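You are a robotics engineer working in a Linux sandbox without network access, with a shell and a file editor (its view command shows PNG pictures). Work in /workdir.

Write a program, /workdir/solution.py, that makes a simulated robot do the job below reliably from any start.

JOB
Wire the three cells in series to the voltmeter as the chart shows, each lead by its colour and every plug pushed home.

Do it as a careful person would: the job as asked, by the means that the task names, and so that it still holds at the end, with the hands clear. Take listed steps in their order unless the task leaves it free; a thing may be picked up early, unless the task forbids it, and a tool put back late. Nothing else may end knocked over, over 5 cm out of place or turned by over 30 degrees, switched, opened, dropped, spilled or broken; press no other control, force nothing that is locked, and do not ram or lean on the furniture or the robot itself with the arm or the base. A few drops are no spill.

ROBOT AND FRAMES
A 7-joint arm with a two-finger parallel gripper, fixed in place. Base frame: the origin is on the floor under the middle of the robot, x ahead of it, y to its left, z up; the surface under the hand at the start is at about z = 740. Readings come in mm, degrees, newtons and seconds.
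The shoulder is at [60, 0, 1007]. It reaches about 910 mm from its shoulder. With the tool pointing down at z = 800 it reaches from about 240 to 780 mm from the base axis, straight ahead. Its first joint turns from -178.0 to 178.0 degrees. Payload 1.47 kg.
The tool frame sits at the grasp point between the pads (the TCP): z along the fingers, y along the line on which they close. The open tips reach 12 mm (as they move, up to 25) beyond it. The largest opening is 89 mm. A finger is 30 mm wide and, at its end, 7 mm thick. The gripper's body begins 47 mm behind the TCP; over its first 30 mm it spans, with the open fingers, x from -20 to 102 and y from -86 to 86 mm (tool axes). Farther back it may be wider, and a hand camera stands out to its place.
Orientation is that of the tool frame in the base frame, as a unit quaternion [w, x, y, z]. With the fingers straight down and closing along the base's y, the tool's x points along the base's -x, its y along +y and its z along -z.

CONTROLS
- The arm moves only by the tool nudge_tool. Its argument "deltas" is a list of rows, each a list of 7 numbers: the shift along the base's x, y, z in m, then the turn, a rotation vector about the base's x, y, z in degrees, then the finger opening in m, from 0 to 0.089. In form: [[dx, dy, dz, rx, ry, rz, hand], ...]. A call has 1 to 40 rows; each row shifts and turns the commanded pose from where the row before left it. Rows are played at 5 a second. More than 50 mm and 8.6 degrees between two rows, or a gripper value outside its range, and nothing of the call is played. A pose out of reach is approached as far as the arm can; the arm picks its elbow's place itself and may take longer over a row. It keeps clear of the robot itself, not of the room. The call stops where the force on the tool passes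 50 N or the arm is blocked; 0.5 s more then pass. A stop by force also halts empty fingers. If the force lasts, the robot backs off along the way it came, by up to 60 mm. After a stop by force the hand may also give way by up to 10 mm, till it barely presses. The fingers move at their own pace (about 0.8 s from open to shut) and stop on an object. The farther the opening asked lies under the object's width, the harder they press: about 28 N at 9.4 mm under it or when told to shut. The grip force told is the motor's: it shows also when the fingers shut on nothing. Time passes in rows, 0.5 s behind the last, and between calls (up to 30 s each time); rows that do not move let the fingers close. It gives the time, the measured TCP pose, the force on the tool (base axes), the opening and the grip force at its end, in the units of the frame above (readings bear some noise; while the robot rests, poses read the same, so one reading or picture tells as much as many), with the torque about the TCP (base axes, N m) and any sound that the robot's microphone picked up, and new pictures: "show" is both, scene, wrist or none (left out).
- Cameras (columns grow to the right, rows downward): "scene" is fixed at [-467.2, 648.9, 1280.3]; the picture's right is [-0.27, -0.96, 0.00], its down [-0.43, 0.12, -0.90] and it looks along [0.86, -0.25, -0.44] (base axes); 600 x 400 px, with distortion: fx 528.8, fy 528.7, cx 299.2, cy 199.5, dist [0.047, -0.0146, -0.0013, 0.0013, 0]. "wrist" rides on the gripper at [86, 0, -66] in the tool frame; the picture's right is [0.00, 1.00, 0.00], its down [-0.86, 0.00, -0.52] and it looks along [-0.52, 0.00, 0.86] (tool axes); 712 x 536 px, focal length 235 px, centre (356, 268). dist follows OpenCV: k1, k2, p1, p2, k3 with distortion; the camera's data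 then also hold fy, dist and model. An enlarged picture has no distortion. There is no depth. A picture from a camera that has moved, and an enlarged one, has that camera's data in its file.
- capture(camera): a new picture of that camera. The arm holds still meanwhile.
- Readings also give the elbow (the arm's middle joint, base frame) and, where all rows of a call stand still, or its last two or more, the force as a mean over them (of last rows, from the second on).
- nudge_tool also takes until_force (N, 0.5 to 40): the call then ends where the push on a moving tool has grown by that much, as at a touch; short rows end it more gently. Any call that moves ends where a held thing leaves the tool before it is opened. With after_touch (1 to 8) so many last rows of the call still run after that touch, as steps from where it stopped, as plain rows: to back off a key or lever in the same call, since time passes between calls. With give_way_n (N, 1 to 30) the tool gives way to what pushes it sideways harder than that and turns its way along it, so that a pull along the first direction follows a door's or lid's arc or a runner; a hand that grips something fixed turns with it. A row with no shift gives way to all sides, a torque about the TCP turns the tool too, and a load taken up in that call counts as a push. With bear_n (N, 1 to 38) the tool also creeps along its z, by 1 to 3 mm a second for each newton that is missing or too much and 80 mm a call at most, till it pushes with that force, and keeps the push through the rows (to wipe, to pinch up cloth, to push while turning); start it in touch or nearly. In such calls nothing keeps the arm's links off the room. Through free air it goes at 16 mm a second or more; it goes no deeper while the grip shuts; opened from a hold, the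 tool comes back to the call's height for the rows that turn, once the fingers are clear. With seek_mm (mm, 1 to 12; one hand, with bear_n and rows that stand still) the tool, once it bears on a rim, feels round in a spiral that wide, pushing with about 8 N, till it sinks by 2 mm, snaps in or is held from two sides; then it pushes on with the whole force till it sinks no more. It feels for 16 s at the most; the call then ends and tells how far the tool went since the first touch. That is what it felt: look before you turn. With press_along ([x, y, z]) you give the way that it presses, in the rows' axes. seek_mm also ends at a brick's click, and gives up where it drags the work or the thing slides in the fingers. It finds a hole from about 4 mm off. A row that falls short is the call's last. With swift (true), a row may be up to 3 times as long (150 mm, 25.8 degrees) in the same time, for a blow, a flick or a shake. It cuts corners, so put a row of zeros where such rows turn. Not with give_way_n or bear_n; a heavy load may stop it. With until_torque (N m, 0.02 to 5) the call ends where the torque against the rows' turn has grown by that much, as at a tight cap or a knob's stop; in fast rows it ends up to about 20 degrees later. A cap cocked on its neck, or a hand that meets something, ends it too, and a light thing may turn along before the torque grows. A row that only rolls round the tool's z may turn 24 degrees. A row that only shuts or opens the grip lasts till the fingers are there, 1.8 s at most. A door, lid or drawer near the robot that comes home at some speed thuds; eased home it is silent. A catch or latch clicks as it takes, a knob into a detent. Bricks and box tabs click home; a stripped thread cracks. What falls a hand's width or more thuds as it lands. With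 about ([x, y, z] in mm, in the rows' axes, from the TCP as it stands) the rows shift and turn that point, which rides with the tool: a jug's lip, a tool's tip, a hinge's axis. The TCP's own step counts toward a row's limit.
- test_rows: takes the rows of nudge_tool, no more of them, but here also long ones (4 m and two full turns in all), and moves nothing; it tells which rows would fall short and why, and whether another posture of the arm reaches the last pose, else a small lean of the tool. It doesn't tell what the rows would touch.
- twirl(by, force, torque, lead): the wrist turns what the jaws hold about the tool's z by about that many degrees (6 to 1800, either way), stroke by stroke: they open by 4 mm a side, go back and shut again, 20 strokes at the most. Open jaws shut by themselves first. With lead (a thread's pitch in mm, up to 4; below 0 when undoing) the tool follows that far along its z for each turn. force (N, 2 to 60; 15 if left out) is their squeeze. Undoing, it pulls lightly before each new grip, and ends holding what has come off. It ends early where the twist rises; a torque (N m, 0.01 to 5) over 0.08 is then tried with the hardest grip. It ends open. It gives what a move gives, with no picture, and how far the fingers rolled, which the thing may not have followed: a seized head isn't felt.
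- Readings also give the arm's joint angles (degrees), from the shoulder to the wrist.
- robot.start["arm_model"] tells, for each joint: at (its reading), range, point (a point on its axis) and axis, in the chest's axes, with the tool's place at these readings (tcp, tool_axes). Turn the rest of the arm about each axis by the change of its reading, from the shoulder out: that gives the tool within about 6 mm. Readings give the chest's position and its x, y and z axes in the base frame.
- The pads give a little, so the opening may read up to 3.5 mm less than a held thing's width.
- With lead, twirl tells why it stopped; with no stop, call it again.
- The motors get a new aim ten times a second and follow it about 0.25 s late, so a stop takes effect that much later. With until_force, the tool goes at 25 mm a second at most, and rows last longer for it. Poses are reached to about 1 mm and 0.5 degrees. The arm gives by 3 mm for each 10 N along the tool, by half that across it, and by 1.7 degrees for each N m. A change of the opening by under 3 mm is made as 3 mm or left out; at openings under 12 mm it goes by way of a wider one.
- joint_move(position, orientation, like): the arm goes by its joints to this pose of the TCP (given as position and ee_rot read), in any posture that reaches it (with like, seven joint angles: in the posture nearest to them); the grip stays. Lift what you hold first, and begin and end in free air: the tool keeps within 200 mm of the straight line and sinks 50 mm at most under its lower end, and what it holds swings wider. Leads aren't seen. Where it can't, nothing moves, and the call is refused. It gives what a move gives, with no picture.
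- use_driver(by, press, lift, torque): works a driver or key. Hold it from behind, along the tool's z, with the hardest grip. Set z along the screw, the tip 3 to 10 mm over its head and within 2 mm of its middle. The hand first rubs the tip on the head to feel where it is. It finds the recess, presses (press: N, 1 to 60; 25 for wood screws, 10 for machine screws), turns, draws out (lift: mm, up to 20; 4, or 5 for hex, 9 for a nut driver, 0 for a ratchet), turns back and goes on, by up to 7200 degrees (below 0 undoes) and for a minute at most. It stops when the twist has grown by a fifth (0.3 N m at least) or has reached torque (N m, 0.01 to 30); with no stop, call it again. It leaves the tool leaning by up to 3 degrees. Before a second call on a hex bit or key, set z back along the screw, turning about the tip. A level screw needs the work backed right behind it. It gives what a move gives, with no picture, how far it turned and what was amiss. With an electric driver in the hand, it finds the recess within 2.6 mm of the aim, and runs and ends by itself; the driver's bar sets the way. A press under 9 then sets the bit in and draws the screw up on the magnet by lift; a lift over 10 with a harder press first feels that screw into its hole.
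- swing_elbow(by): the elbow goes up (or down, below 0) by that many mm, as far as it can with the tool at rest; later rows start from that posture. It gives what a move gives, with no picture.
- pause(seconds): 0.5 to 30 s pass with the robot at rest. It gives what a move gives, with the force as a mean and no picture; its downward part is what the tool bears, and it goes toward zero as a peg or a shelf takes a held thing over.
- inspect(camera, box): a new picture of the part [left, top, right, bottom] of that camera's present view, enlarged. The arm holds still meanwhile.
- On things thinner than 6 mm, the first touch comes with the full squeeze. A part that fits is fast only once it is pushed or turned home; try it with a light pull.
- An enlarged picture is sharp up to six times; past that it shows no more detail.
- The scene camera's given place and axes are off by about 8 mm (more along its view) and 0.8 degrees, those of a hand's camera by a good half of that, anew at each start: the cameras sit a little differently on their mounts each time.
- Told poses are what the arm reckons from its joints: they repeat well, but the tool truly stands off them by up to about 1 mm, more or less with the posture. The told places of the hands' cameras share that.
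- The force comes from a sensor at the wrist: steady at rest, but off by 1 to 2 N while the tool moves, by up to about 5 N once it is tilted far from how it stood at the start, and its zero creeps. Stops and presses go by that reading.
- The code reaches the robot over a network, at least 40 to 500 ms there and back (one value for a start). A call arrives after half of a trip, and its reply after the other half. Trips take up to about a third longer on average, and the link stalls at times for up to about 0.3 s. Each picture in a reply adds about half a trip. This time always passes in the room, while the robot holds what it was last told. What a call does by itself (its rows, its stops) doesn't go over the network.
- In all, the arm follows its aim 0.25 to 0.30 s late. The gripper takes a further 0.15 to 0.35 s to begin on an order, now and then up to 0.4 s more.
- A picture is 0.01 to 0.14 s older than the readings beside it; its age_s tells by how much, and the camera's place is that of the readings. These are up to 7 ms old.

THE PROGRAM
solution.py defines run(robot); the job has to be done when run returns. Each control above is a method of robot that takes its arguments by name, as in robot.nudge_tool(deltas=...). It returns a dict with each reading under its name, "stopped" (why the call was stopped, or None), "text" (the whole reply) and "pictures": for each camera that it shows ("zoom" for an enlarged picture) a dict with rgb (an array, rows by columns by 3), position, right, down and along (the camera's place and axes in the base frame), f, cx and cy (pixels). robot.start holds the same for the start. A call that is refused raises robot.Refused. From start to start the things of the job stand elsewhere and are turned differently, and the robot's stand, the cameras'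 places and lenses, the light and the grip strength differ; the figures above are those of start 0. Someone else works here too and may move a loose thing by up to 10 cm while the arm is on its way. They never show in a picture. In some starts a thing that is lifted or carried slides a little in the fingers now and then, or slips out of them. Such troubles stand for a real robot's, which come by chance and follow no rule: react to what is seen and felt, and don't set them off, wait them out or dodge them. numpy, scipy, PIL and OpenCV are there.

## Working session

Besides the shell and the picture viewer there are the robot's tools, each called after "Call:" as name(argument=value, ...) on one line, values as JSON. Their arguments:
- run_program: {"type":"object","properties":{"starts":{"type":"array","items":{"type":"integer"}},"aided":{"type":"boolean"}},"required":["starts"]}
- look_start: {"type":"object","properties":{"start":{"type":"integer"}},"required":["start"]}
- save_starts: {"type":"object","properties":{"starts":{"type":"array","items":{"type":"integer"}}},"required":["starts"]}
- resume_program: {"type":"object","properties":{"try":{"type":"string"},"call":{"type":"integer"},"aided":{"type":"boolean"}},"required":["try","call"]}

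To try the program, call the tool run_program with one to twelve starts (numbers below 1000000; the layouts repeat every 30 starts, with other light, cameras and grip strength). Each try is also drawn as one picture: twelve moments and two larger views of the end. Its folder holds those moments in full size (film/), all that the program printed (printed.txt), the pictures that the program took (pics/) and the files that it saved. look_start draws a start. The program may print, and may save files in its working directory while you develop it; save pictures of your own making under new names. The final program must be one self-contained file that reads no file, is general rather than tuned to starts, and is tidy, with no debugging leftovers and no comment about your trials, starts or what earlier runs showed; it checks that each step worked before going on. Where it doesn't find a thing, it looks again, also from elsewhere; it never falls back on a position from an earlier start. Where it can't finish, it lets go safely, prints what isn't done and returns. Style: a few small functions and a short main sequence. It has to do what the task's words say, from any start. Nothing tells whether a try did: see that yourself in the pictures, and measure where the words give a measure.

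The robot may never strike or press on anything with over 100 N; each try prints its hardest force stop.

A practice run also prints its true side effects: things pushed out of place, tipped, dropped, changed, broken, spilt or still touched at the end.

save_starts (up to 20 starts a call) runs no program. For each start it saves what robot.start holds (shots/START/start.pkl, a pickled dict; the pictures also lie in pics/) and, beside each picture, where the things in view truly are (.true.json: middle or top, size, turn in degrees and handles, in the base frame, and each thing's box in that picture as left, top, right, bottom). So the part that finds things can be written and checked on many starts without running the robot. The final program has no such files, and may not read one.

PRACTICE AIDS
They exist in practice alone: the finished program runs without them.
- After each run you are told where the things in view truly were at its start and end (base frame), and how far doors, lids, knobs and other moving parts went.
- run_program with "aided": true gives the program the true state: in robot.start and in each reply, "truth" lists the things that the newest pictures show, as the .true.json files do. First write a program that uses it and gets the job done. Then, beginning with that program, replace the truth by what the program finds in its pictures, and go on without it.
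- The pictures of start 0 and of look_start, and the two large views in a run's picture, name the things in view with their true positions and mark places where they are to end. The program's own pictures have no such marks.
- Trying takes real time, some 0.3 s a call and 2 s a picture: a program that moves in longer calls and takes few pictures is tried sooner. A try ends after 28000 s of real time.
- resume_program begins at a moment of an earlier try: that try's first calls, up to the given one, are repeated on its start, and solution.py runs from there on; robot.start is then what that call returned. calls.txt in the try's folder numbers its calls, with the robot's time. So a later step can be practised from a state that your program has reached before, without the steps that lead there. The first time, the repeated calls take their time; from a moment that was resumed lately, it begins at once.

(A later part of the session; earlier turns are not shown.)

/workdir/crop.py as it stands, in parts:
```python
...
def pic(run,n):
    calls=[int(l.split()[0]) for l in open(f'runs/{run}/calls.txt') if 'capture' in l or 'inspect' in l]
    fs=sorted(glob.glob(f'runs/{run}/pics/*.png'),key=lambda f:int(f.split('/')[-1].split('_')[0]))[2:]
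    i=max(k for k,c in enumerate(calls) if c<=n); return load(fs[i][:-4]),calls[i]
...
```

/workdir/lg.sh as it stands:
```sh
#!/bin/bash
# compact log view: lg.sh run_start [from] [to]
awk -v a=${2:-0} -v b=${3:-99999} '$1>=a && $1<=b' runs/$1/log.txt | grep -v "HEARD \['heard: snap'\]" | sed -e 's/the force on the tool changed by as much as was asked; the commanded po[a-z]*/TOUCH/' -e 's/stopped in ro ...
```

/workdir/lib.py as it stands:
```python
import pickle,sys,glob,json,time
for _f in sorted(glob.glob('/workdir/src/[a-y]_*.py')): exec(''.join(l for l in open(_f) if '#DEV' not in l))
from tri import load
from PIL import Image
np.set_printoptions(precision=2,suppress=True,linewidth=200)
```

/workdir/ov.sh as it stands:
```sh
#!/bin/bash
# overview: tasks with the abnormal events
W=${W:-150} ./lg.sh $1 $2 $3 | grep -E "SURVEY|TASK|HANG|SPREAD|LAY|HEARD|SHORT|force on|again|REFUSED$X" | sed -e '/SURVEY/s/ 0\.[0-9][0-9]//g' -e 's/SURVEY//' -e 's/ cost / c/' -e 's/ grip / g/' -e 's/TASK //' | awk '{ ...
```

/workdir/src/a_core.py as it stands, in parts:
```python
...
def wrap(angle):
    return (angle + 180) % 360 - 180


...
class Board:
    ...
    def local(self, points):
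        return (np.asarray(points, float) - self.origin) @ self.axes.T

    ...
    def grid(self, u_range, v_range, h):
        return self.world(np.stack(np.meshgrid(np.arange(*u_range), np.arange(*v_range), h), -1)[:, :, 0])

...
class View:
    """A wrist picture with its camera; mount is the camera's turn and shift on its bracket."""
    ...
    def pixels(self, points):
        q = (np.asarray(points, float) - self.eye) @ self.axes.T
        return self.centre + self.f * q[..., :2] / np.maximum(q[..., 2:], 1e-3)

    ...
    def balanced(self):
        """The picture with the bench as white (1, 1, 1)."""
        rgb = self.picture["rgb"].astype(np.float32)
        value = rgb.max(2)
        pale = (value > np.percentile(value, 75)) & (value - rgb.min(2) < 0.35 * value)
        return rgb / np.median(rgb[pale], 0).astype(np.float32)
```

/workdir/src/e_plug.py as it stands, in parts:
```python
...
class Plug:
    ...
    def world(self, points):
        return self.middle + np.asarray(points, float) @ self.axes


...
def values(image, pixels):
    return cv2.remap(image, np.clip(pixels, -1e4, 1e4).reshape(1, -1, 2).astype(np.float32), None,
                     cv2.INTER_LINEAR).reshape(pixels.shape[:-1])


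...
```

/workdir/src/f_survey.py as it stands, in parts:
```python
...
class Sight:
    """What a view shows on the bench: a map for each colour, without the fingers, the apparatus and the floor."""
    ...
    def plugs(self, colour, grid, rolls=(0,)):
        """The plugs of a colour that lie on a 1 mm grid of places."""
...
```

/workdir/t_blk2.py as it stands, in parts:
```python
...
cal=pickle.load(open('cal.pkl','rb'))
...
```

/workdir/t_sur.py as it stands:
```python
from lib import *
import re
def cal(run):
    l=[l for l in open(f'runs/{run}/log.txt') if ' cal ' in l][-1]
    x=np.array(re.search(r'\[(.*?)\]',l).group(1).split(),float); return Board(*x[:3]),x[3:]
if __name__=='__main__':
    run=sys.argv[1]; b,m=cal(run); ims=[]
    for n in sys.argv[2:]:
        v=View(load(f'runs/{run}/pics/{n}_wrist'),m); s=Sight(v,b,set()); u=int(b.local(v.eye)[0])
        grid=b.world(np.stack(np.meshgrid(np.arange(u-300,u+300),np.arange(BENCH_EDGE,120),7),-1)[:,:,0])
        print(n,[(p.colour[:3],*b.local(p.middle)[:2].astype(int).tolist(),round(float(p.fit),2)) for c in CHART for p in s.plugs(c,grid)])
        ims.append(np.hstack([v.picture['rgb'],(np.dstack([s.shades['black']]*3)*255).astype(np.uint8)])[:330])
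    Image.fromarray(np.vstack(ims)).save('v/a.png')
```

```bash
cd /workdir && cat crop.py zs.py; W=200 ./lg.sh 030_start169 120 410 | grep -v "swing like" | head -90
```

```text
"""crop.py cols run:call,... : for surveys, top view of the bench (u range, v range) from the best sight"""
import sys,glob
from lib import *
from t_sur import cal
from PIL import Image,ImageDraw
def pic(run,n):
    calls=[int(l.split()[0]) for l in open(f'runs/{run}/calls.txt') if 'capture' in l or 'inspect' in l]
    fs=sorted(glob.glob(f'runs/{run}/pics/*.png'),key=lambda f:int(f.split('/')[-1].split('_')[0]))[2:]
    i=max(k for k,c in enumerate(calls) if c<=n); return load(fs[i][:-4]),calls[i]
if __name__=='__main__':
    cols=int(sys.argv[1]); u0,u1=map(int,sys.argv[2].split(',')); ims=[]
    for a in sys.argv[3:]:
        run,ns=a.split(':'); b,m=cal(run)
        for n in map(int,ns.split(',')):
            vs=[View(pic(run,k)[0],m) for k in (n,n-3)]
            v=min(vs,key=lambda v:abs(b.local(v.eye)[0]-(u0+u1)/2))
            im=Image.fromarray(v.sample(v.picture['rgb'],b.grid((u0,u1),(-280,60),7))[::-1]); ImageDraw.Draw(im).text((3,3),f'{run[-2:]}:{n}',fill=(255,0,255)); ims.append(im)
    w,h=ims[0].size; M=Image.new('RGB',(w*cols,h*((len(ims)+cols-1)//cols)))
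    for k,i in enumerate(ims): M.paste(i,(k%cols*w,k//cols*h))
    M.save('v/a.png')
"""zs.py cols scale run:call,call ... : montage of the pictures taken by these calls (or the last one before) -> v/a.png"""
import sys,glob
from PIL import Image,ImageDraw
cols,sc=int(sys.argv[1]),float(sys.argv[2]); ims=[]
for a in sys.argv[3:]:
    run,ns=a.split(':')
    calls=[int(l.split()[0]) for l in open(f'runs/{run}/calls.txt') if 'capture' in l or 'inspect' in l]
    fs=sorted(glob.glob(f'runs/{run}/pics/*.png'),key=lambda f:int(f.split('/')[-1].split('_')[0]))[2:]
    for n in map(int,ns.split(',')):
        i=max(k for k,c in enumerate(calls) if c<=n)
        im=Image.open(fs[i]).convert('RGB')
        if 'zoom' in fs[i]: im=im.rotate(180)
        im=im.resize((int(712*sc),int(536*sc)),Image.LANCZOS); ImageDraw.Draw(im).text((3,3),f'{run}:{calls[i]}',fill=(255,0,255)); ims.append(im)
w,h=ims[0].size; M=Image.new('RGB',(w*cols,h*((len(ims)+cols-1)//cols)))
for k,i in enumerate(ims): M.paste(i,(k%cols*w,k//cols*h))
M.save('v/a.png')
121 282s SURVEY 2 6 bla(-69,-73,1) 0.69 bla(589,-72,-1) 0.70 blu(-5,-113,3) 0.58 blu(114,-112,2) 0.56 yel(-246,-90,-7) 0.62 yel(-150,-86,14) 0.59
121 282s opts Zn3:s-0.7 Cu2:s-0.9 Cu1:s-12.7 Zn2:s-12.8 COM:s+24.1 Zn1:s-24.1
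121 282s TASK blue [114. -112.] side -1 -> Zn3 seat cost 0.67 grip 0.58
125 291s hover 0.91 roll 0 [0.7 3.6 0. ] 0.76 clutter 0.09
128 298s grip 14.00 [0.8, 0.2, 0.5] [0.6 -0. 0. ]
128 298s bring side 1
128 298s SPREAD 194 1
134 344s held blue edge -2.4 pin 3.4 fill 57 fit 0.85 p -0.1 reach 0.0 y 1.7 z -0.3 true None None o 14.00 J [24 13 9 124 -4 48 171]
137 349s hole Zn3 -0.14 -1.06 0.76
138 350s aim [0.1 6.1 0.2]
139 353s poke [-0.1 -10.3 0.3] [0.7 -5. 1.9]
140 356s move row 10: TOUCH left [17.2 18. 0.3] F [0.1, -0.9, 0.1] J [31 24 4 119 2 24 167] o 14.00 
140 356s push 22 [281.3 -27.3 68.9] [0.7 -0.6 0.1] True
148 376s SURVEY 2 5 bla(16,-89,106) 0.70 bla(589,-72,10) 0.69 blu(158,-67,22) 0.69 yel(-246,-90,-7) 0.64 yel(-150,-87,14) 0.60
148 376s opts Cu2:s+0.5 Cu1:s-12.7 Zn2:s-12.9 COM:s+24.1 Zn1:f-28.1 Zn1:k-29.2 Zn1:s-inf
148 376s TASK blue [158. -67.] side 1 -> Cu2 seat cost 0.50 grip 0.10
152 384s hover 0.90 roll 0 [6. 4.4 0. ] -1.23 clutter 0.62
155 391s grip 14.00 [0.6, 0.0, 0.1] [0.3 0. 0.1]
155 391s bring side 1
159 398s held blue edge -3.3 pin 3.9 fill 53 fit 0.85 p 1.6 reach 0.0 y 1.3 z -0.8 true None None o 14.00 J [56 12 -12 126 2 48 167]
162 403s hole Cu2 -0.04 -0.96 0.92
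163 404s aim [-0.5 6. -0.4]
164 407s poke [-0.3 -8.8 2.1] [-0.1 -5.4 0.2]
165 410s move row 11: TOUCH left [14.4 14.5 2. ] F [-0.4, -0.8, -2.0] J [58 24 -15 120 15 24 168] o 14.00 
165 410s push 22 [195.4 -23.2 68.3] [0.3 -0.8 -2. ] True
173 429s SURVEY 2 4 bla(16,-89,107) 0.71 bla(589,-72,10) 0.69 yel(-245,-89,-7) 0.65 yel(-150,-86,14) 0.60
173 429s opts Cu1:s-0.6 Zn2:s-0.8 COM:s+12.1 Zn1:f-16.1 Zn1:k-17.2 Zn1:s-inf
173 429s TASK yellow [-245. -89.] side -1 -> Cu1 seat cost 0.65 grip 0.58
177 437s hover 0.88 roll 0 [-0.2 3.5 0. ] 5.54 clutter 0.01
180 444s grip 14.00 [0.4, -0.6, -0.2] [-0.2 -0.1 -1.2]
180 444s bring side -1
180 444s SPREAD 140 -1
186 494s held yellow edge -0.9 pin 1.7 fill 65 fit 0.79 p -6.2 reach 0.0 y 1.1 z -0.5 true None None o 14.00 J [71 14 -11 122 5 49 -169]
189 499s hole Cu1 0.03 -0.79 0.92
190 500s aim [0.1 6.1 -0. ]
191 503s poke [-0.5 -11.1 -0.3] [1.3 -3.2 1. ]
192 505s move row 10: TOUCH left [16.9 16.4 0.2] F [0.5, -0.7, -0.5] J [68 24 -10 124 -4 13 -161] o 14.00 
192 505s push 22 [55.8 -28.6 64.6] [0.8 -0.1 -0.5] True
206 531s SURVEY 4 6 bla(16,-90,111) 0.58 bla(589,-72,11) 0.69 yel(153,-70,-34) 0.58
206 531s opts Zn2:s-1.1 COM:s+12.1 Zn1:f-16.6 Zn1:s-inf
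206 531s TASK yellow [153. -70.] side -1 -> Zn2 seat cost 1.10 grip 0.76
223 564s SURVEY 4 6 bla(17,-90,113) 0.59 bla(589,-72,12) 0.69 yel(153,-70,-35) 0.56
223 564s opts Zn2:s-3.7 Zn2:k-5.2 COM:s+12.1 Zn1:f-16.6 Zn2:f-inf Zn1:s-inf
223 564s TASK yellow [153. -70.] side -1 -> Zn2 seat cost 3.65 grip 0.80
227 571s hover 0.55 roll 45 [26.1 -0.4 2.9] -7.23 clutter 1.49
230 575s hover 0.56 roll 45 [-12. -3.9 3.9] 3.61 clutter 0.88
233 577s hover 0.59 roll 45 [2.9 2.3 -2.3] -1.72 clutter 1.27
236 583s grip 14.40 [0.5, -0.1, 0.0] [0.2 0.1 -0.1]
236 583s bring side -1
240 591s held yellow edge 0.6 pin 5.8 fill 72 fit 0.85 p 11.1 reach 0.0 y 2.3 z 5.6 true None None o 14.40 J [27 12 23 126 -5 48 -165]
240 591s LAY [120. -107. 30.5] -7.90
242 597s move row 9: TOUCH left [0.4 -0.5 -2.4] F [0.3, 0.1, 0.4] J [39 18 11 137 -30 12 -140] o 14.40 
256 625s SURVEY 4 6 bla(23,-89,107) 0.57 bla(589,-72,11) 0.70 yel(128,-85,-9) 0.65
256 625s opts Zn1:k-0.3 Zn2:s-0.5 Zn1:f-10.3 COM:s+12.1 Zn1:s-inf
256 625s TASK black [23. -89.] cord side -1 -> Zn1 lay cost 0.27 grip 1.26
261 637s grip 2.80 [0.8, 0.2, 0.2] [0.2 -0.2 -0.4]
261 637s bring side -1
262 639s LAY [-0. -240. 29.] -89.72
287 692s SURVEY 7 5 bla(-73,-224,81) 0.59 bla(589,-72,14) 0.70
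287 692s opts COM:s+12.1 Zn1:s+13.5
287 692s TASK black [589. -72.] side 1 -> COM seat cost 12.08 grip 0.00
291 703s hover 0.85 roll 0 [-0.3 3.1 0. ] 0.56 clutter 0.00
294 709s grip 14.00 [0.4, -0.2, 0.5] [0.8 -1.2 0.1]
294 709s bring side 1
298 718s held black edge -2.2 pin 3.1 fill 58 fit 0.85 p -1.1 reach 0.0 y 1.7 z -0.4 true None None o 14.00 J [18 27 -8 104 1 54 146]
301 723s hole COM -0.30 -1.26 0.81
302 725s aim [-0.5 6.3 0.7]
303 727s poke [-0.2 -9.4 -0.3] [-1.2 -6.4 3.6]
304 730s move row 10: TOUCH left [18.4 19.2 0.8] F [-0.4, -0.4, -0.1] J [14 36 1 98 12 34 140] o 14.00 
304 730s push 22 [490.6 -28.5 68.8] [-0. -0.6 -0.1] True
327 773s SURVEY 7 2 bla(-74,-224,82) 0.63
327 773s opts Zn1:s+13.3
327 773s TASK black [-74. -224.] side 1 -> Zn1 seat cost 13.31 grip 0.29
353 823s SURVEY 7 2 bla(-74,-224,82) 0.63
353 823s opts Zn1:s+15.8 Zn1:f-16.3 Zn1:k-17.3
353 823s TASK black [-74. -224.] side 1 -> Zn1 seat cost 15.81 grip 0.28
379 872s SURVEY 7 2 bla(-74,-224,81) 0.61
379 872s opts Zn1:f-16.4 Zn1:k+17.4 Zn1:s+18.4
379 872s TASK black [-74. -224.] flip side -1 -> Zn1 lay cost 16.41 grip 0.37
383 880s hover 0.83 roll 0 [2. -0.4 0. ] -0.41 clutter 0.00
386 886s grip 14.00 [0.3, 0.3, 0.0] [-0.6 -0. -0.2]
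386 886s bring side -1
387 892s LAY [-80. -181. 30.5] -180.00
```

```bash
cd /workdir && W=220 ./lg.sh 030_start169 320 380 | head -40; sed -n '327,333p' runs/030_start169/calls.txt | cut -c1-200; python3 crop.py 2 -300,400 030_start169:121,148,173,206,256,287
```

```text
322 763s swing like [21 12 0 93 0 75 156] got [24 12 -4 93 1 75 155] 
325 772s swing like [21 4 35 103 -3 73 -169] got [24 4 32 103 -2 73 -169] 
327 773s SURVEY 7 2 bla(-74,-224,82) 0.63
327 773s opts Zn1:s+13.3
327 773s TASK black [-74. -224.] side 1 -> Zn1 seat cost 13.31 grip 0.29
328 780s swing like [77 -15 -4 129 13 58 120] got [77 -15 -4 128 13 59 120] 
333 794s swing like [65 9 0 97 0 74 20] got [64 9 1 97 0 74 20] 
336 798s swing like [11 23 0 77 0 80 -34] got [11 24 0 76 0 80 -34] 
339 801s swing like [-2 28 6 75 11 63 -46] got [-3 29 7 74 11 63 -46] 
342 805s swing like [37 3 0 103 0 73 -8] got [34 3 2 104 0 73 -8] 
345 808s swing like [79 10 -3 101 -12 52 37] got [76 10 1 101 -13 53 38] 
348 813s swing like [21 12 0 93 0 75 156] got [23 12 -2 93 1 75 156] 
351 822s swing like [21 4 35 103 -3 73 -169] got [22 4 34 103 -2 74 -169] 
353 823s SURVEY 7 2 bla(-74,-224,82) 0.63
353 823s opts Zn1:s+15.8 Zn1:f-16.3 Zn1:k-17.3
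353 823s TASK black [-74. -224.] side 1 -> Zn1 seat cost 15.81 grip 0.28
354 830s swing like [77 -16 -4 129 13 58 120] got [77 -15 -4 129 13 59 120] 
359 845s swing like [65 9 0 97 0 74 20] got [64 9 2 97 0 75 21] 
362 848s swing like [11 23 0 77 0 80 -34] got [11 24 0 76 0 80 -34] 
365 851s swing like [-2 28 6 75 11 63 -46] got [-2 28 6 75 12 62 -46] 
368 854s swing like [37 3 0 103 0 73 -8] got [33 3 4 104 0 73 -8] 
371 857s swing like [79 10 -3 101 -12 52 37] got [76 10 1 100 -13 53 38] 
374 862s swing like [21 12 0 93 0 75 156] got [23 12 -2 93 1 75 155] 
377 870s swing like [21 4 35 103 -3 73 -169] got [22 4 33 103 -2 74 -169] 
379 872s SURVEY 7 2 bla(-74,-224,81) 0.61
379 872s opts Zn1:f-16.4 Zn1:k+17.4 Zn1:s+18.4
379 872s TASK black [-74. -224.] flip side -1 -> Zn1 lay cost 16.41 grip 0.37
380 876s swing like [87 4 -1 104 -10 84 -38] got [85 4 1 104 -10 84 -38] 
327 772.8 s capture
328 779.6 s joint_move
329 782.0 s nudge_tool
330 783.1 s pause
331 783.1 s inspect
332 791.2 s nudge_tool
333 794.0 s joint_move
```

View /workdir/v/a.png

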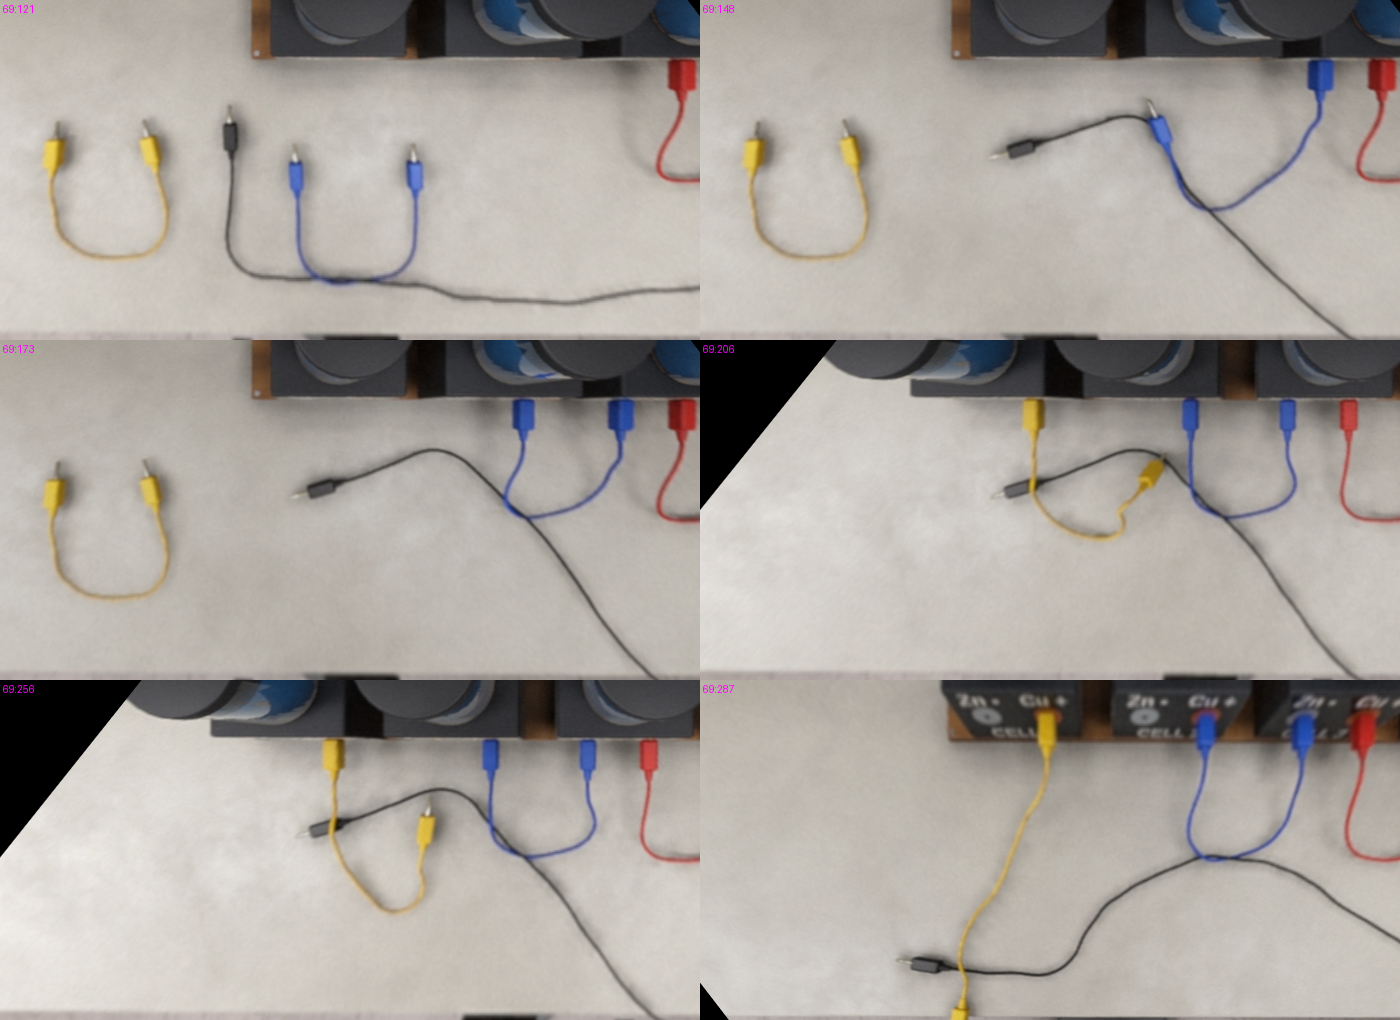

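```bash
cd /workdir && ./ov.sh 030_start139 | cut -c1-150; python3 zs.py 2 0.8 030_start169:331,357,383,416
```

```text
26  2 10 bla(-74,-71,2) bla(586,-69,-1) blu(-9,-111,4) blu(110,-110,3) red(177,-102,-27) red(291,-138,-25) ye
26  yellow [248. -48.] side -1 -> Cu1 lay c-5.59 g0.32
33  SPREAD -155 -1
36  LAY [-245. -107. 30.5] 0.00
46  2 9 bla(-74,-71,2) bla(585,-69,-2) blu(-9,-111,4) blu(110,-110,2) red(175,-99,-0) red(274,-87,11) yel(-2
46  red [274. -87.] side 1 -> V+ seat c0.13 g0.04
53  SPREAD 334 1
72  2 7 bla(-74,-71,2) bla(586,-69,-1) blu(-9,-111,4) blu(110,-111,2) red(325,-89,17) yel(-248,-90,-6) yel(-
72  red [325. -89.] side 1 -> Cu3 seat c0.89 g0.76
97  2 6 bla(-74,-71,2) bla(586,-69,-1) blu(-9,-111,4) blu(110,-110,3) yel(-248,-90,-6) yel(-153,-86,14)
97  blue [110. -110.] side -1 -> Zn3 seat c0.48 g0.38
104  SPREAD 194 1
124  2 6 bla(13,-88,106) bla(585,-70,11) blu(168,-60,5) yel(-248,-90,-6) yel(-153,-86,14)
124  blue [168. -60.] side 1 -> Cu2 seat c1.65 g1.25
149  2 4 bla(13,-88,106) bla(585,-70,12) yel(-248,-89,-5) yel(-152,-86,14)
149  yellow [-248. -89.] side -1 -> Cu1 seat c0.63 g0.56
156  SPREAD 140 -1
176  2 3 bla(14,-88,112) bla(585,-70,11) yel(163,-69,7)
176  yellow [163. -69.] side -1 -> Zn2 seat c3.00 g2.56
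187  2 3 bla(13,-88,110) bla(585,-70,11) yel(163,-69,7)
187  yellow [163. -69.] cord side -1 -> Zn2 lay c5.17 g0.16
193  LAY [120. -140. 29.] -50.02
203  2 3 bla(13,-88,108) bla(585,-70,11) yel(176,-47,-47)
203  yellow [176. -47.] cord side -1 -> Zn2 lay c5.22 g0.21
209  LAY [100. -140. 29.] -11.38
225  4 6 bla(14,-88,106) bla(585,-70,11) yel(140,-91,-55)
225  yellow [140. -91.] side -1 -> Zn2 seat c0.67 g0.27
250  2 3 bla(13,-88,108) bla(585,-70,12)
250  black [585. -70.] side 1 -> COM seat c0.08 g0.00
275  2 2 bla(13,-88,107)
275  black [13. -88.] flip side -1 -> Zn1 lay c4.09 g0.00
283  LAY [0. -181. 30.5] -180.00
293  2 1 bla(-9,-194,93)
293  black [-9. -194.] side 1 -> Zn1 seat c1.01 g0.03
304  2 1 bla(-9,-195,94)
304  black [-9. -195.] side 1 -> Zn1 seat c3.50 g0.03
315  2 1 bla(-9,-195,91)
315  black [-9. -195.] flip side -1 -> Zn1 lay c4.08 g0.00
323  LAY [-40. -181. 30.5] -180.00
333  2 1 bla(-50,-194,70)
333  black [-50. -194.] side 1 -> Zn1 seat c3.49 g0.00
```

View /workdir/v/a.png

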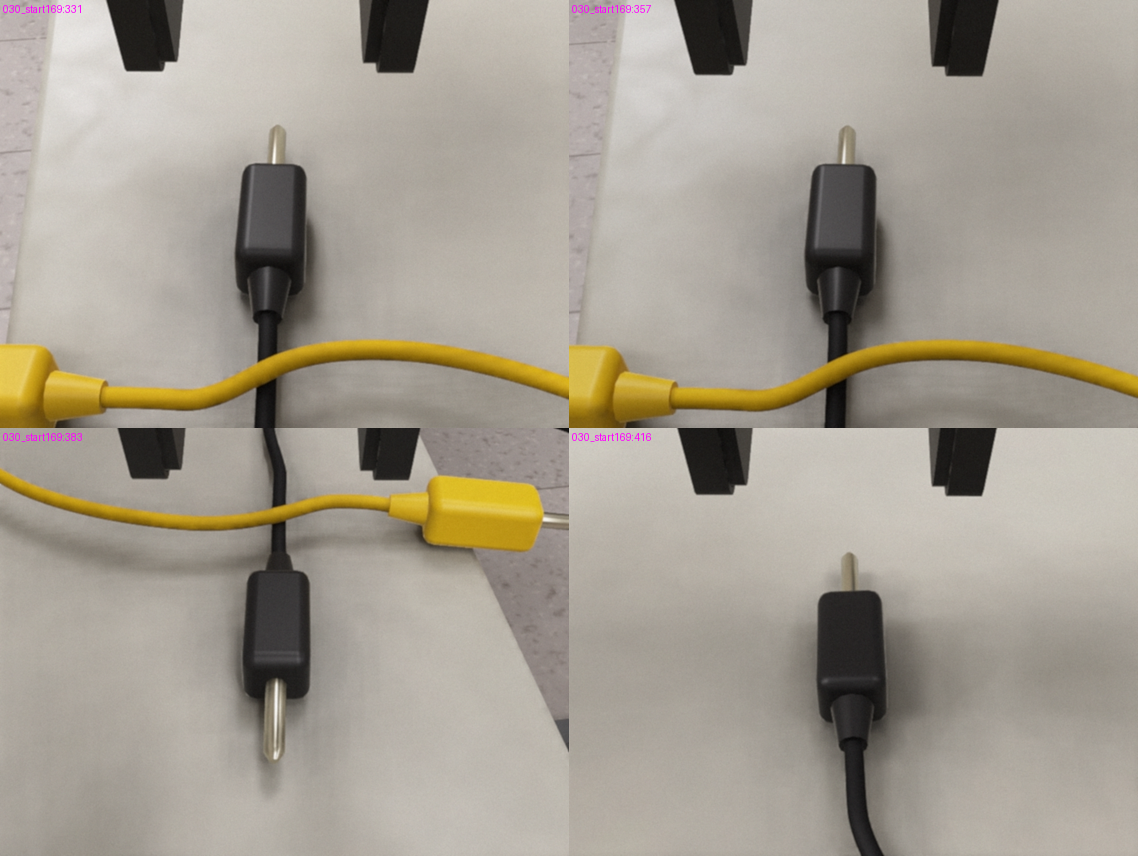

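```bash
cd /workdir && cat > t_sheen.py <<'EOF'
from crop import *
for run,n,u,v in [('030_start169',331,-74,-224),('030_start169',357,-74,-224),('030_start169',383,-74,-224),('030_start169',416,-86,-189),('030_start139',297,-9,-194),('030_start139',308,-9,-194),('030_start139',337,-50,-194)]:
    b,m=cal(run); vw=View(pic(run,n)[0],m)
    out=[]
    for dark in (0.5,0.6,0.7):
        s=Sight(vw,b,set(),dark)
        near=s.plugs('black',b.grid((u-35,u+35),(v-35,v+35),7),(0,45))
        out.append([(round(p.fit,2),tuple(b.local(p.middle)[:2].round(1).tolist()),round(wrap(p.yaw-b.yaw)),p.roll) for p in near])
    rgb=vw.balanced(); c=values(rgb.max(2),vw.pixels(b.world([[u+2,v,14]])))
    print(run,n,c,*out,sep='\n   ')
EOF
python3 t_sheen.py; cat t_blk2.py | head -40
```

```text
030_start169
   331
   [0.4]
   []
   [(np.float64(0.78), (-73.9, -225.9), 82, 0), (np.float64(0.78), (-74.0, -225.9), 82, 0)]
   [(np.float64(0.77), (-74.1, -225.9), 82, 0), (np.float64(0.77), (-74.1, -225.9), 82, 0)]
030_start169
   357
   [0.4]
   []
   [(np.float64(0.78), (-74.1, -225.9), 82, 0), (np.float64(0.78), (-74.1, -225.9), 82, 0)]
   [(np.float64(0.77), (-74.1, -225.9), 82, 0), (np.float64(0.77), (-74.1, -225.9), 82, 0)]
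030_start169
   383
   [0.33]
   [(np.float64(0.83), (-75.6, -223.0), 81, 0)]
   [(np.float64(0.85), (-75.7, -222.9), 81, 0), (np.float64(0.85), (-75.7, -222.9), 81, 0)]
   [(np.float64(0.8), (-75.8, -222.7), 79, 0), (np.float64(0.8), (-75.9, -222.6), 79, 0)]
030_start169
   416
   [0.2]
   [(np.float64(0.88), (-86.6, -189.8), 1, 0), (np.float64(0.88), (-86.6, -189.7), 1, 0)]
   [(np.float64(0.85), (-86.6, -189.7), 1, 0), (np.float64(0.84), (-86.5, -189.7), 1, 0)]
   [(np.float64(0.73), (-86.6, -189.6), 2, 0), (np.float64(0.73), (-86.6, -189.6), 2, 0)]
030_start139
   297
   [0.49]
   [(np.float64(0.69), (-6.6, -194.5), 92, 0)]
   [(np.float64(0.7), (-3.2, -194.2), 94, 0)]
   [(np.float64(0.77), (-7.1, -194.5), 93, 0), (np.float64(0.77), (-7.1, -194.5), 93, 0)]
030_start139
   308
   [0.5]
   [(np.float64(0.68), (-6.6, -194.4), 92, 0)]
   [(np.float64(0.71), (-3.9, -194.4), 94, 0)]
   [(np.float64(0.74), (-7.0, -194.3), 94, 0), (np.float64(0.77), (-7.3, -194.5), 93, 0)]
030_start139
   337
   [0.27]
   [(np.float64(0.83), (-47.8, -196.3), 70, 0)]
   [(np.float64(0.8), (-48.2, -196.1), 72, 0), (np.float64(0.8), (-48.1, -196.1), 72, 0)]
   [(np.float64(0.75), (-48.1, -196.1), 71, 0), (np.float64(0.75), (-48.1, -196.1), 72, 0), (np.float64(0.61), (-29.9, -200.3), -96, 0)]
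from lib import *
cal=pickle.load(open('cal.pkl','rb'))
for s in (0,2,5,15,17,22,25):
    log,b0=pickle.load(open(f'runs/010_start{s}/log.pkl','rb')); P={t:p for t,p,r in log}
    T=[t for t in json.load(open(f'shots/{s}/pics/000_scene.true.json'))['things'] if 'plug' in t['name']]
    for tag in ('A','F','B'):
        v=View(P[tag],cal[s][1]); rgb=v.balanced(); val=rgb.max(2); chroma=val-rgb.min(2); blk=[];sh=[]
        for t in T:
            p=Plug('',t['centre'],t['yaw']+90)
            if not v.shows(p.middle) or v.pixels(p.middle)[1]>290: continue
            if 'black' in t['name']:
                a=values(val,v.pixels(p.world(list(product(range(-12,6,3),(-2,0,2),[2]))))); 
                c=values(val,v.pixels(p.world(np.array([[(x,y,-5) for y in range(-14,15)] for x in range(-70,-40,5)])))).min(1)
                blk.append(f'{np.median(a):.2f}/{a.max():.2f} cord {np.median(c):.2f}')
            else:
                px=v.pixels(p.world(list(product(range(-20,10,2),range(-16,17),[-7])))); a=values(val,px); c=values(chroma,px)
                sh.append(np.percentile(a[c<0.13],3))
        print(s,tag,blk,np.array(sh))
for r,ns in (('012_start1',('027','144','057','322')),):
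    for n in ns:
        val=View(load(f'runs/{r}/pics/{n}_zoom')).balanced().max(2)[:430]
        print(n,np.histogram(val,np.arange(0,0.7,0.05))[0])
```

```bash
cd /workdir && W=200 ./lg.sh 030_start139 290 345 | grep -v "swing like"; cat t_hov.py; ls runs | tail -60 | tr '\n' ' '
```

```text
293 773s SURVEY 2 1 bla(-9,-194,93) 0.69
293 773s opts Zn1:s+1.0
293 773s TASK black [-9. -194.] side 1 -> Zn1 seat cost 1.01 grip 0.03
304 796s SURVEY 2 1 bla(-9,-195,94) 0.69
304 796s opts Zn1:s+3.5 Zn1:f-4.1 Zn1:k+5.2
304 796s TASK black [-9. -195.] side 1 -> Zn1 seat cost 3.50 grip 0.03
315 819s SURVEY 2 1 bla(-9,-195,91) 0.70
315 819s opts Zn1:f-4.1 Zn1:k-5.2 Zn1:s+6.0
315 819s TASK black [-9. -195.] flip side -1 -> Zn1 lay cost 4.08 grip 0.00
319 826s hover 0.82 roll 0 [0.7 1.6 0. ] 0.32 clutter 0.01
322 832s grip 14.00 [-0.6, -0.3, 0.0] [0.5 0.2 0.3]
322 832s bring side -1
323 838s LAY [-40. -181. 30.5] -180.00
333 862s SURVEY 2 1 bla(-50,-194,70) 0.70
333 862s opts Zn1:s+3.5 Zn1:f-4.0 Zn1:k+5.2
333 862s TASK black [-50. -194.] side 1 -> Zn1 seat cost 3.49 grip 0.00
337 870s hover 0.83 roll 0 [-2. 1. 0.] 0.51 clutter 0.00
340 877s grip 14.00 [-0.1, -0.1, 0.4] [0.6 -0.3 -0.7]
340 877s bring side -1
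345 892s held black edge -1.1 pin 3.1 fill 65 fit 0.85 p -0.7 reach 0.0 y -1.1 z 0.8 true None None o 14.00 J [49 18 18 118 -5 50 -155]
import pickle,sys
for f in ('a_core','b_board','c_arm','d_cal','e_plug','f_survey'): exec(''.join(l for l in open(f'src/{f}.py') if '#DEV' not in l))
from tri import load
from PIL import Image
b=Board(348.8,612.6,44.9); m=np.array([0.3,0.6,-0.2,-0.6,-4.9,-2.5]); top=[];bot=[]
for n in ('057','109','144','322','432'):
    v=View(load(f'runs/012_start1/pics/{n}_zoom'),m); s=Sight(v,b,set())
    top.append(cv2.resize(v.picture['rgb'],None,fx=.5,fy=.5)[::-1,::-1]); bot.append(cv2.resize((np.dstack([s.shades['black']]*3)*255).astype(np.uint8),None,fx=.5,fy=.5)[::-1,::-1])
third=[cv2.resize(load(f'runs/012_start1/pics/{n}')['rgb'],top[0].shape[1::-1])[::-1,::-1] for n in ('317_wrist','331_zoom','339_zoom','360_wrist','383_wrist')]
h,w=top[0].shape[:2]
Image.fromarray(np.vstack([np.hstack([cv2.resize(i,(w,h)) for i in r]) for r in (top,bot,third)])).save('v/a.png')
023_start53 023_start55 023_start57 023_start65 023_start67 023_start68 023_start72 024_start48 025_start48 026_start48 026_start55 026_start57 027_start44 027_start49 027_start54 027_start56 027_start58 027_start59 027_start61 027_start63 027_start66 027_start78 027_start85 027_start87 028_start100 028_start44 028_start90 028_start91 028_start92 028_start93 028_start94 028_start95 028_start96 028_start97 028_start98 028_start99 029_start101 029_start102 029_start103 029_start104 029_start105 029_start106 029_start107 029_start108 029_start109 029_start110 029_start111 029_start112 030_start109 030_start113 030_start114 030_start115 030_start116 030_start117 030_start118 030_start119 030_start134 030_start139 030_start146 030_start169 
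```

```bash
cd /workdir && cp -r src old/src_030 && cat > t_sheen.py <<'EOF'
from crop import *
import re,multiprocessing as mp
def jobs():
    for d in sorted(glob.glob('runs/02[789]_*')+glob.glob('runs/03*')):
        run=d[5:]; calls=[(int(l.split()[0]),l.split()[-1]) for l in open(d+'/calls.txt') if l.split()[0].isdigit()]
        for l in open(d+'/log.txt'):
            m=re.match(r'\s*(\d+)\s+\d+s TASK black \[\s*(-?\d+)\.\s+(-?\d+)\.\s*\] (\w*)',l)
            if m and m[4]!='cord':
                n=next((c for c,k in calls if c>int(m[1]) and k in('inspect','capture')),None)
                if n and dict(calls)[n]=='inspect': yield run,n,int(m[2]),int(m[3])
def one(j):
    run,n,u,v=j; b,m=cal(run); vw=View(pic(run,n)[0],m); out=[]
    for dark in (0.5,0.6,0.7):
        s=Sight(vw,b,set(),dark)
        p=max(s.plugs('black',b.grid((u-35,u+35),(v-35,v+35),7),(0,45)),key=lambda p:p.fit,default=None)
        out.append((p.fit,*b.local(p.middle)[:2],wrap(p.yaw-b.yaw),p.roll) if p else (0,0,0,0,0))
    return j,np.array(out)
if __name__=='__main__':
    R=mp.Pool(4).map(one,list(jobs())); pickle.dump(R,open('sheen.pkl','wb'))
    F=np.array([o[:,0] for j,o in R]); print(len(F),'mean',F.mean(0),'<.7',(F<.7).sum(0),'<.55',(F<.55).sum(0),'best of .5,.7',(F[:,[0,2]].max(1)<.7).sum())
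    for j,o in R:
        if o[0,0]<0.78 or o[1,0]<0.72 or o[:,0].argmax()>0 and np.abs(o[o[:,0].argmax(),1:3]-o[0,1:3]).max()>1: print(j,*[np.round(x,2).tolist() for x in o])
EOF
nproc; time python3 t_sheen.py
```

```text
2
120 mean [0.83 0.79 0.7 ] <.7 [ 6  6 67] <.55 [2 0 0] best of .5,.7 0
('027_start49', 207, 585, -71) [0.82, 586.37, -70.4, 10.38, 0.0] [0.72, 586.29, -70.13, 10.37, 0.0] [0.59, 589.42, -74.99, 9.64, 45.0]
('027_start49', 250, -11, -196) [0.76, -10.43, -195.39, 70.39, 0.0] [0.77, -10.75, -195.22, 70.97, 0.0] [0.74, -10.74, -195.14, 70.82, 0.0]
('027_start58', 230, 479, -46) [0.81, 477.67, -48.41, 5.25, 0.0] [0.7, 477.31, -46.49, 4.79, 0.0] [0.55, 479.65, -46.97, 3.44, 45.0]
('028_start98', 126, 161, -110) [0.72, 159.76, -111.56, -94.2, 0.0] [0.66, 160.08, -111.49, -94.44, 0.0] [0.62, 147.43, -109.41, 79.05, 0.0]
('029_start104', 221, -24, -40) [0.74, -27.66, -41.98, -2.32, 0.0] [0.73, -26.21, -54.89, 178.94, 45.0] [0.69, -25.58, -47.0, -5.23, 45.0]
('029_start104', 284, 471, -130) [0.67, 478.26, -131.63, 96.98, 0.0] [0.7, 478.84, -131.39, 98.4, 0.0] [0.74, 480.14, -131.1, 98.55, 0.0]
('029_start104', 295, 471, -130) [0.67, 471.53, -132.83, 97.86, 0.0] [0.69, 478.82, -131.66, 98.0, 0.0] [0.72, 480.25, -131.33, 98.34, 0.0]
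('029_start109', 186, 20, -86) [0.77, 12.46, -88.68, 108.37, 0.0] [0.69, 12.09, -88.59, 106.98, 0.0] [0.66, 6.5, -88.89, 105.84, 45.0]
('029_start109', 203, 21, -86) [0.76, 12.51, -88.65, 107.82, 0.0] [0.7, 11.87, -88.74, 106.85, 0.0] [0.6, 22.96, -84.2, -74.71, 45.0]
('029_start109', 392, 43, -117) [0.8, 43.94, -118.82, 127.09, 0.0] [0.6, 51.3, -113.74, -59.66, 0.0] [0.64, 43.77, -118.67, 125.9, 0.0]
('029_start109', 560, 0, -143) [0.78, 0.13, -141.97, -7.58, 0.0] [0.8, 0.32, -142.06, -5.89, 0.0] [0.75, 0.31, -142.08, -6.3, 0.0]
('029_start109', 602, -2, -143) [0.78, -0.89, -141.33, -8.47, 0.0] [0.8, -0.99, -142.15, -8.53, 0.0] [0.73, -1.13, -142.21, -8.02, 0.0]
('029_start110', 230, 3, -101) [0.75, 0.61, -104.85, 35.6, 0.0] [0.71, 0.44, -104.62, 35.76, 0.0] [0.7, 0.36, -104.42, 36.07, 0.0]
('030_start117', 255, 506, -117) [0.74, 505.81, -115.71, 39.97, 0.0] [0.7, 505.84, -115.91, 39.31, 0.0] [0.67, 505.76, -115.81, 39.24, 0.0]
('030_start139', 297, -9, -194) [0.69, -6.6, -194.5, 92.3, 0.0] [0.7, -3.22, -194.24, 93.5, 0.0] [0.77, -7.13, -194.47, 92.55, 0.0]
('030_start139', 308, -9, -195) [0.68, -6.6, -194.43, 92.26, 0.0] [0.71, -3.88, -194.37, 94.34, 0.0] [0.77, -7.28, -194.47, 92.74, 0.0]
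('030_start169', 331, -74, -224) [0.0, 0.0, 0.0, 0.0, 0.0] [0.78, -73.94, -225.92, 81.9, 0.0] [0.77, -74.13, -225.91, 81.74, 0.0]
('030_start169', 357, -74, -224) [0.0, 0.0, 0.0, 0.0, 0.0] [0.78, -74.13, -225.88, 81.77, 0.0] [0.77, -74.1, -225.94, 81.96, 0.0]
real	1m15.533s
user	2m22.706s
sys	0m4.917s
```

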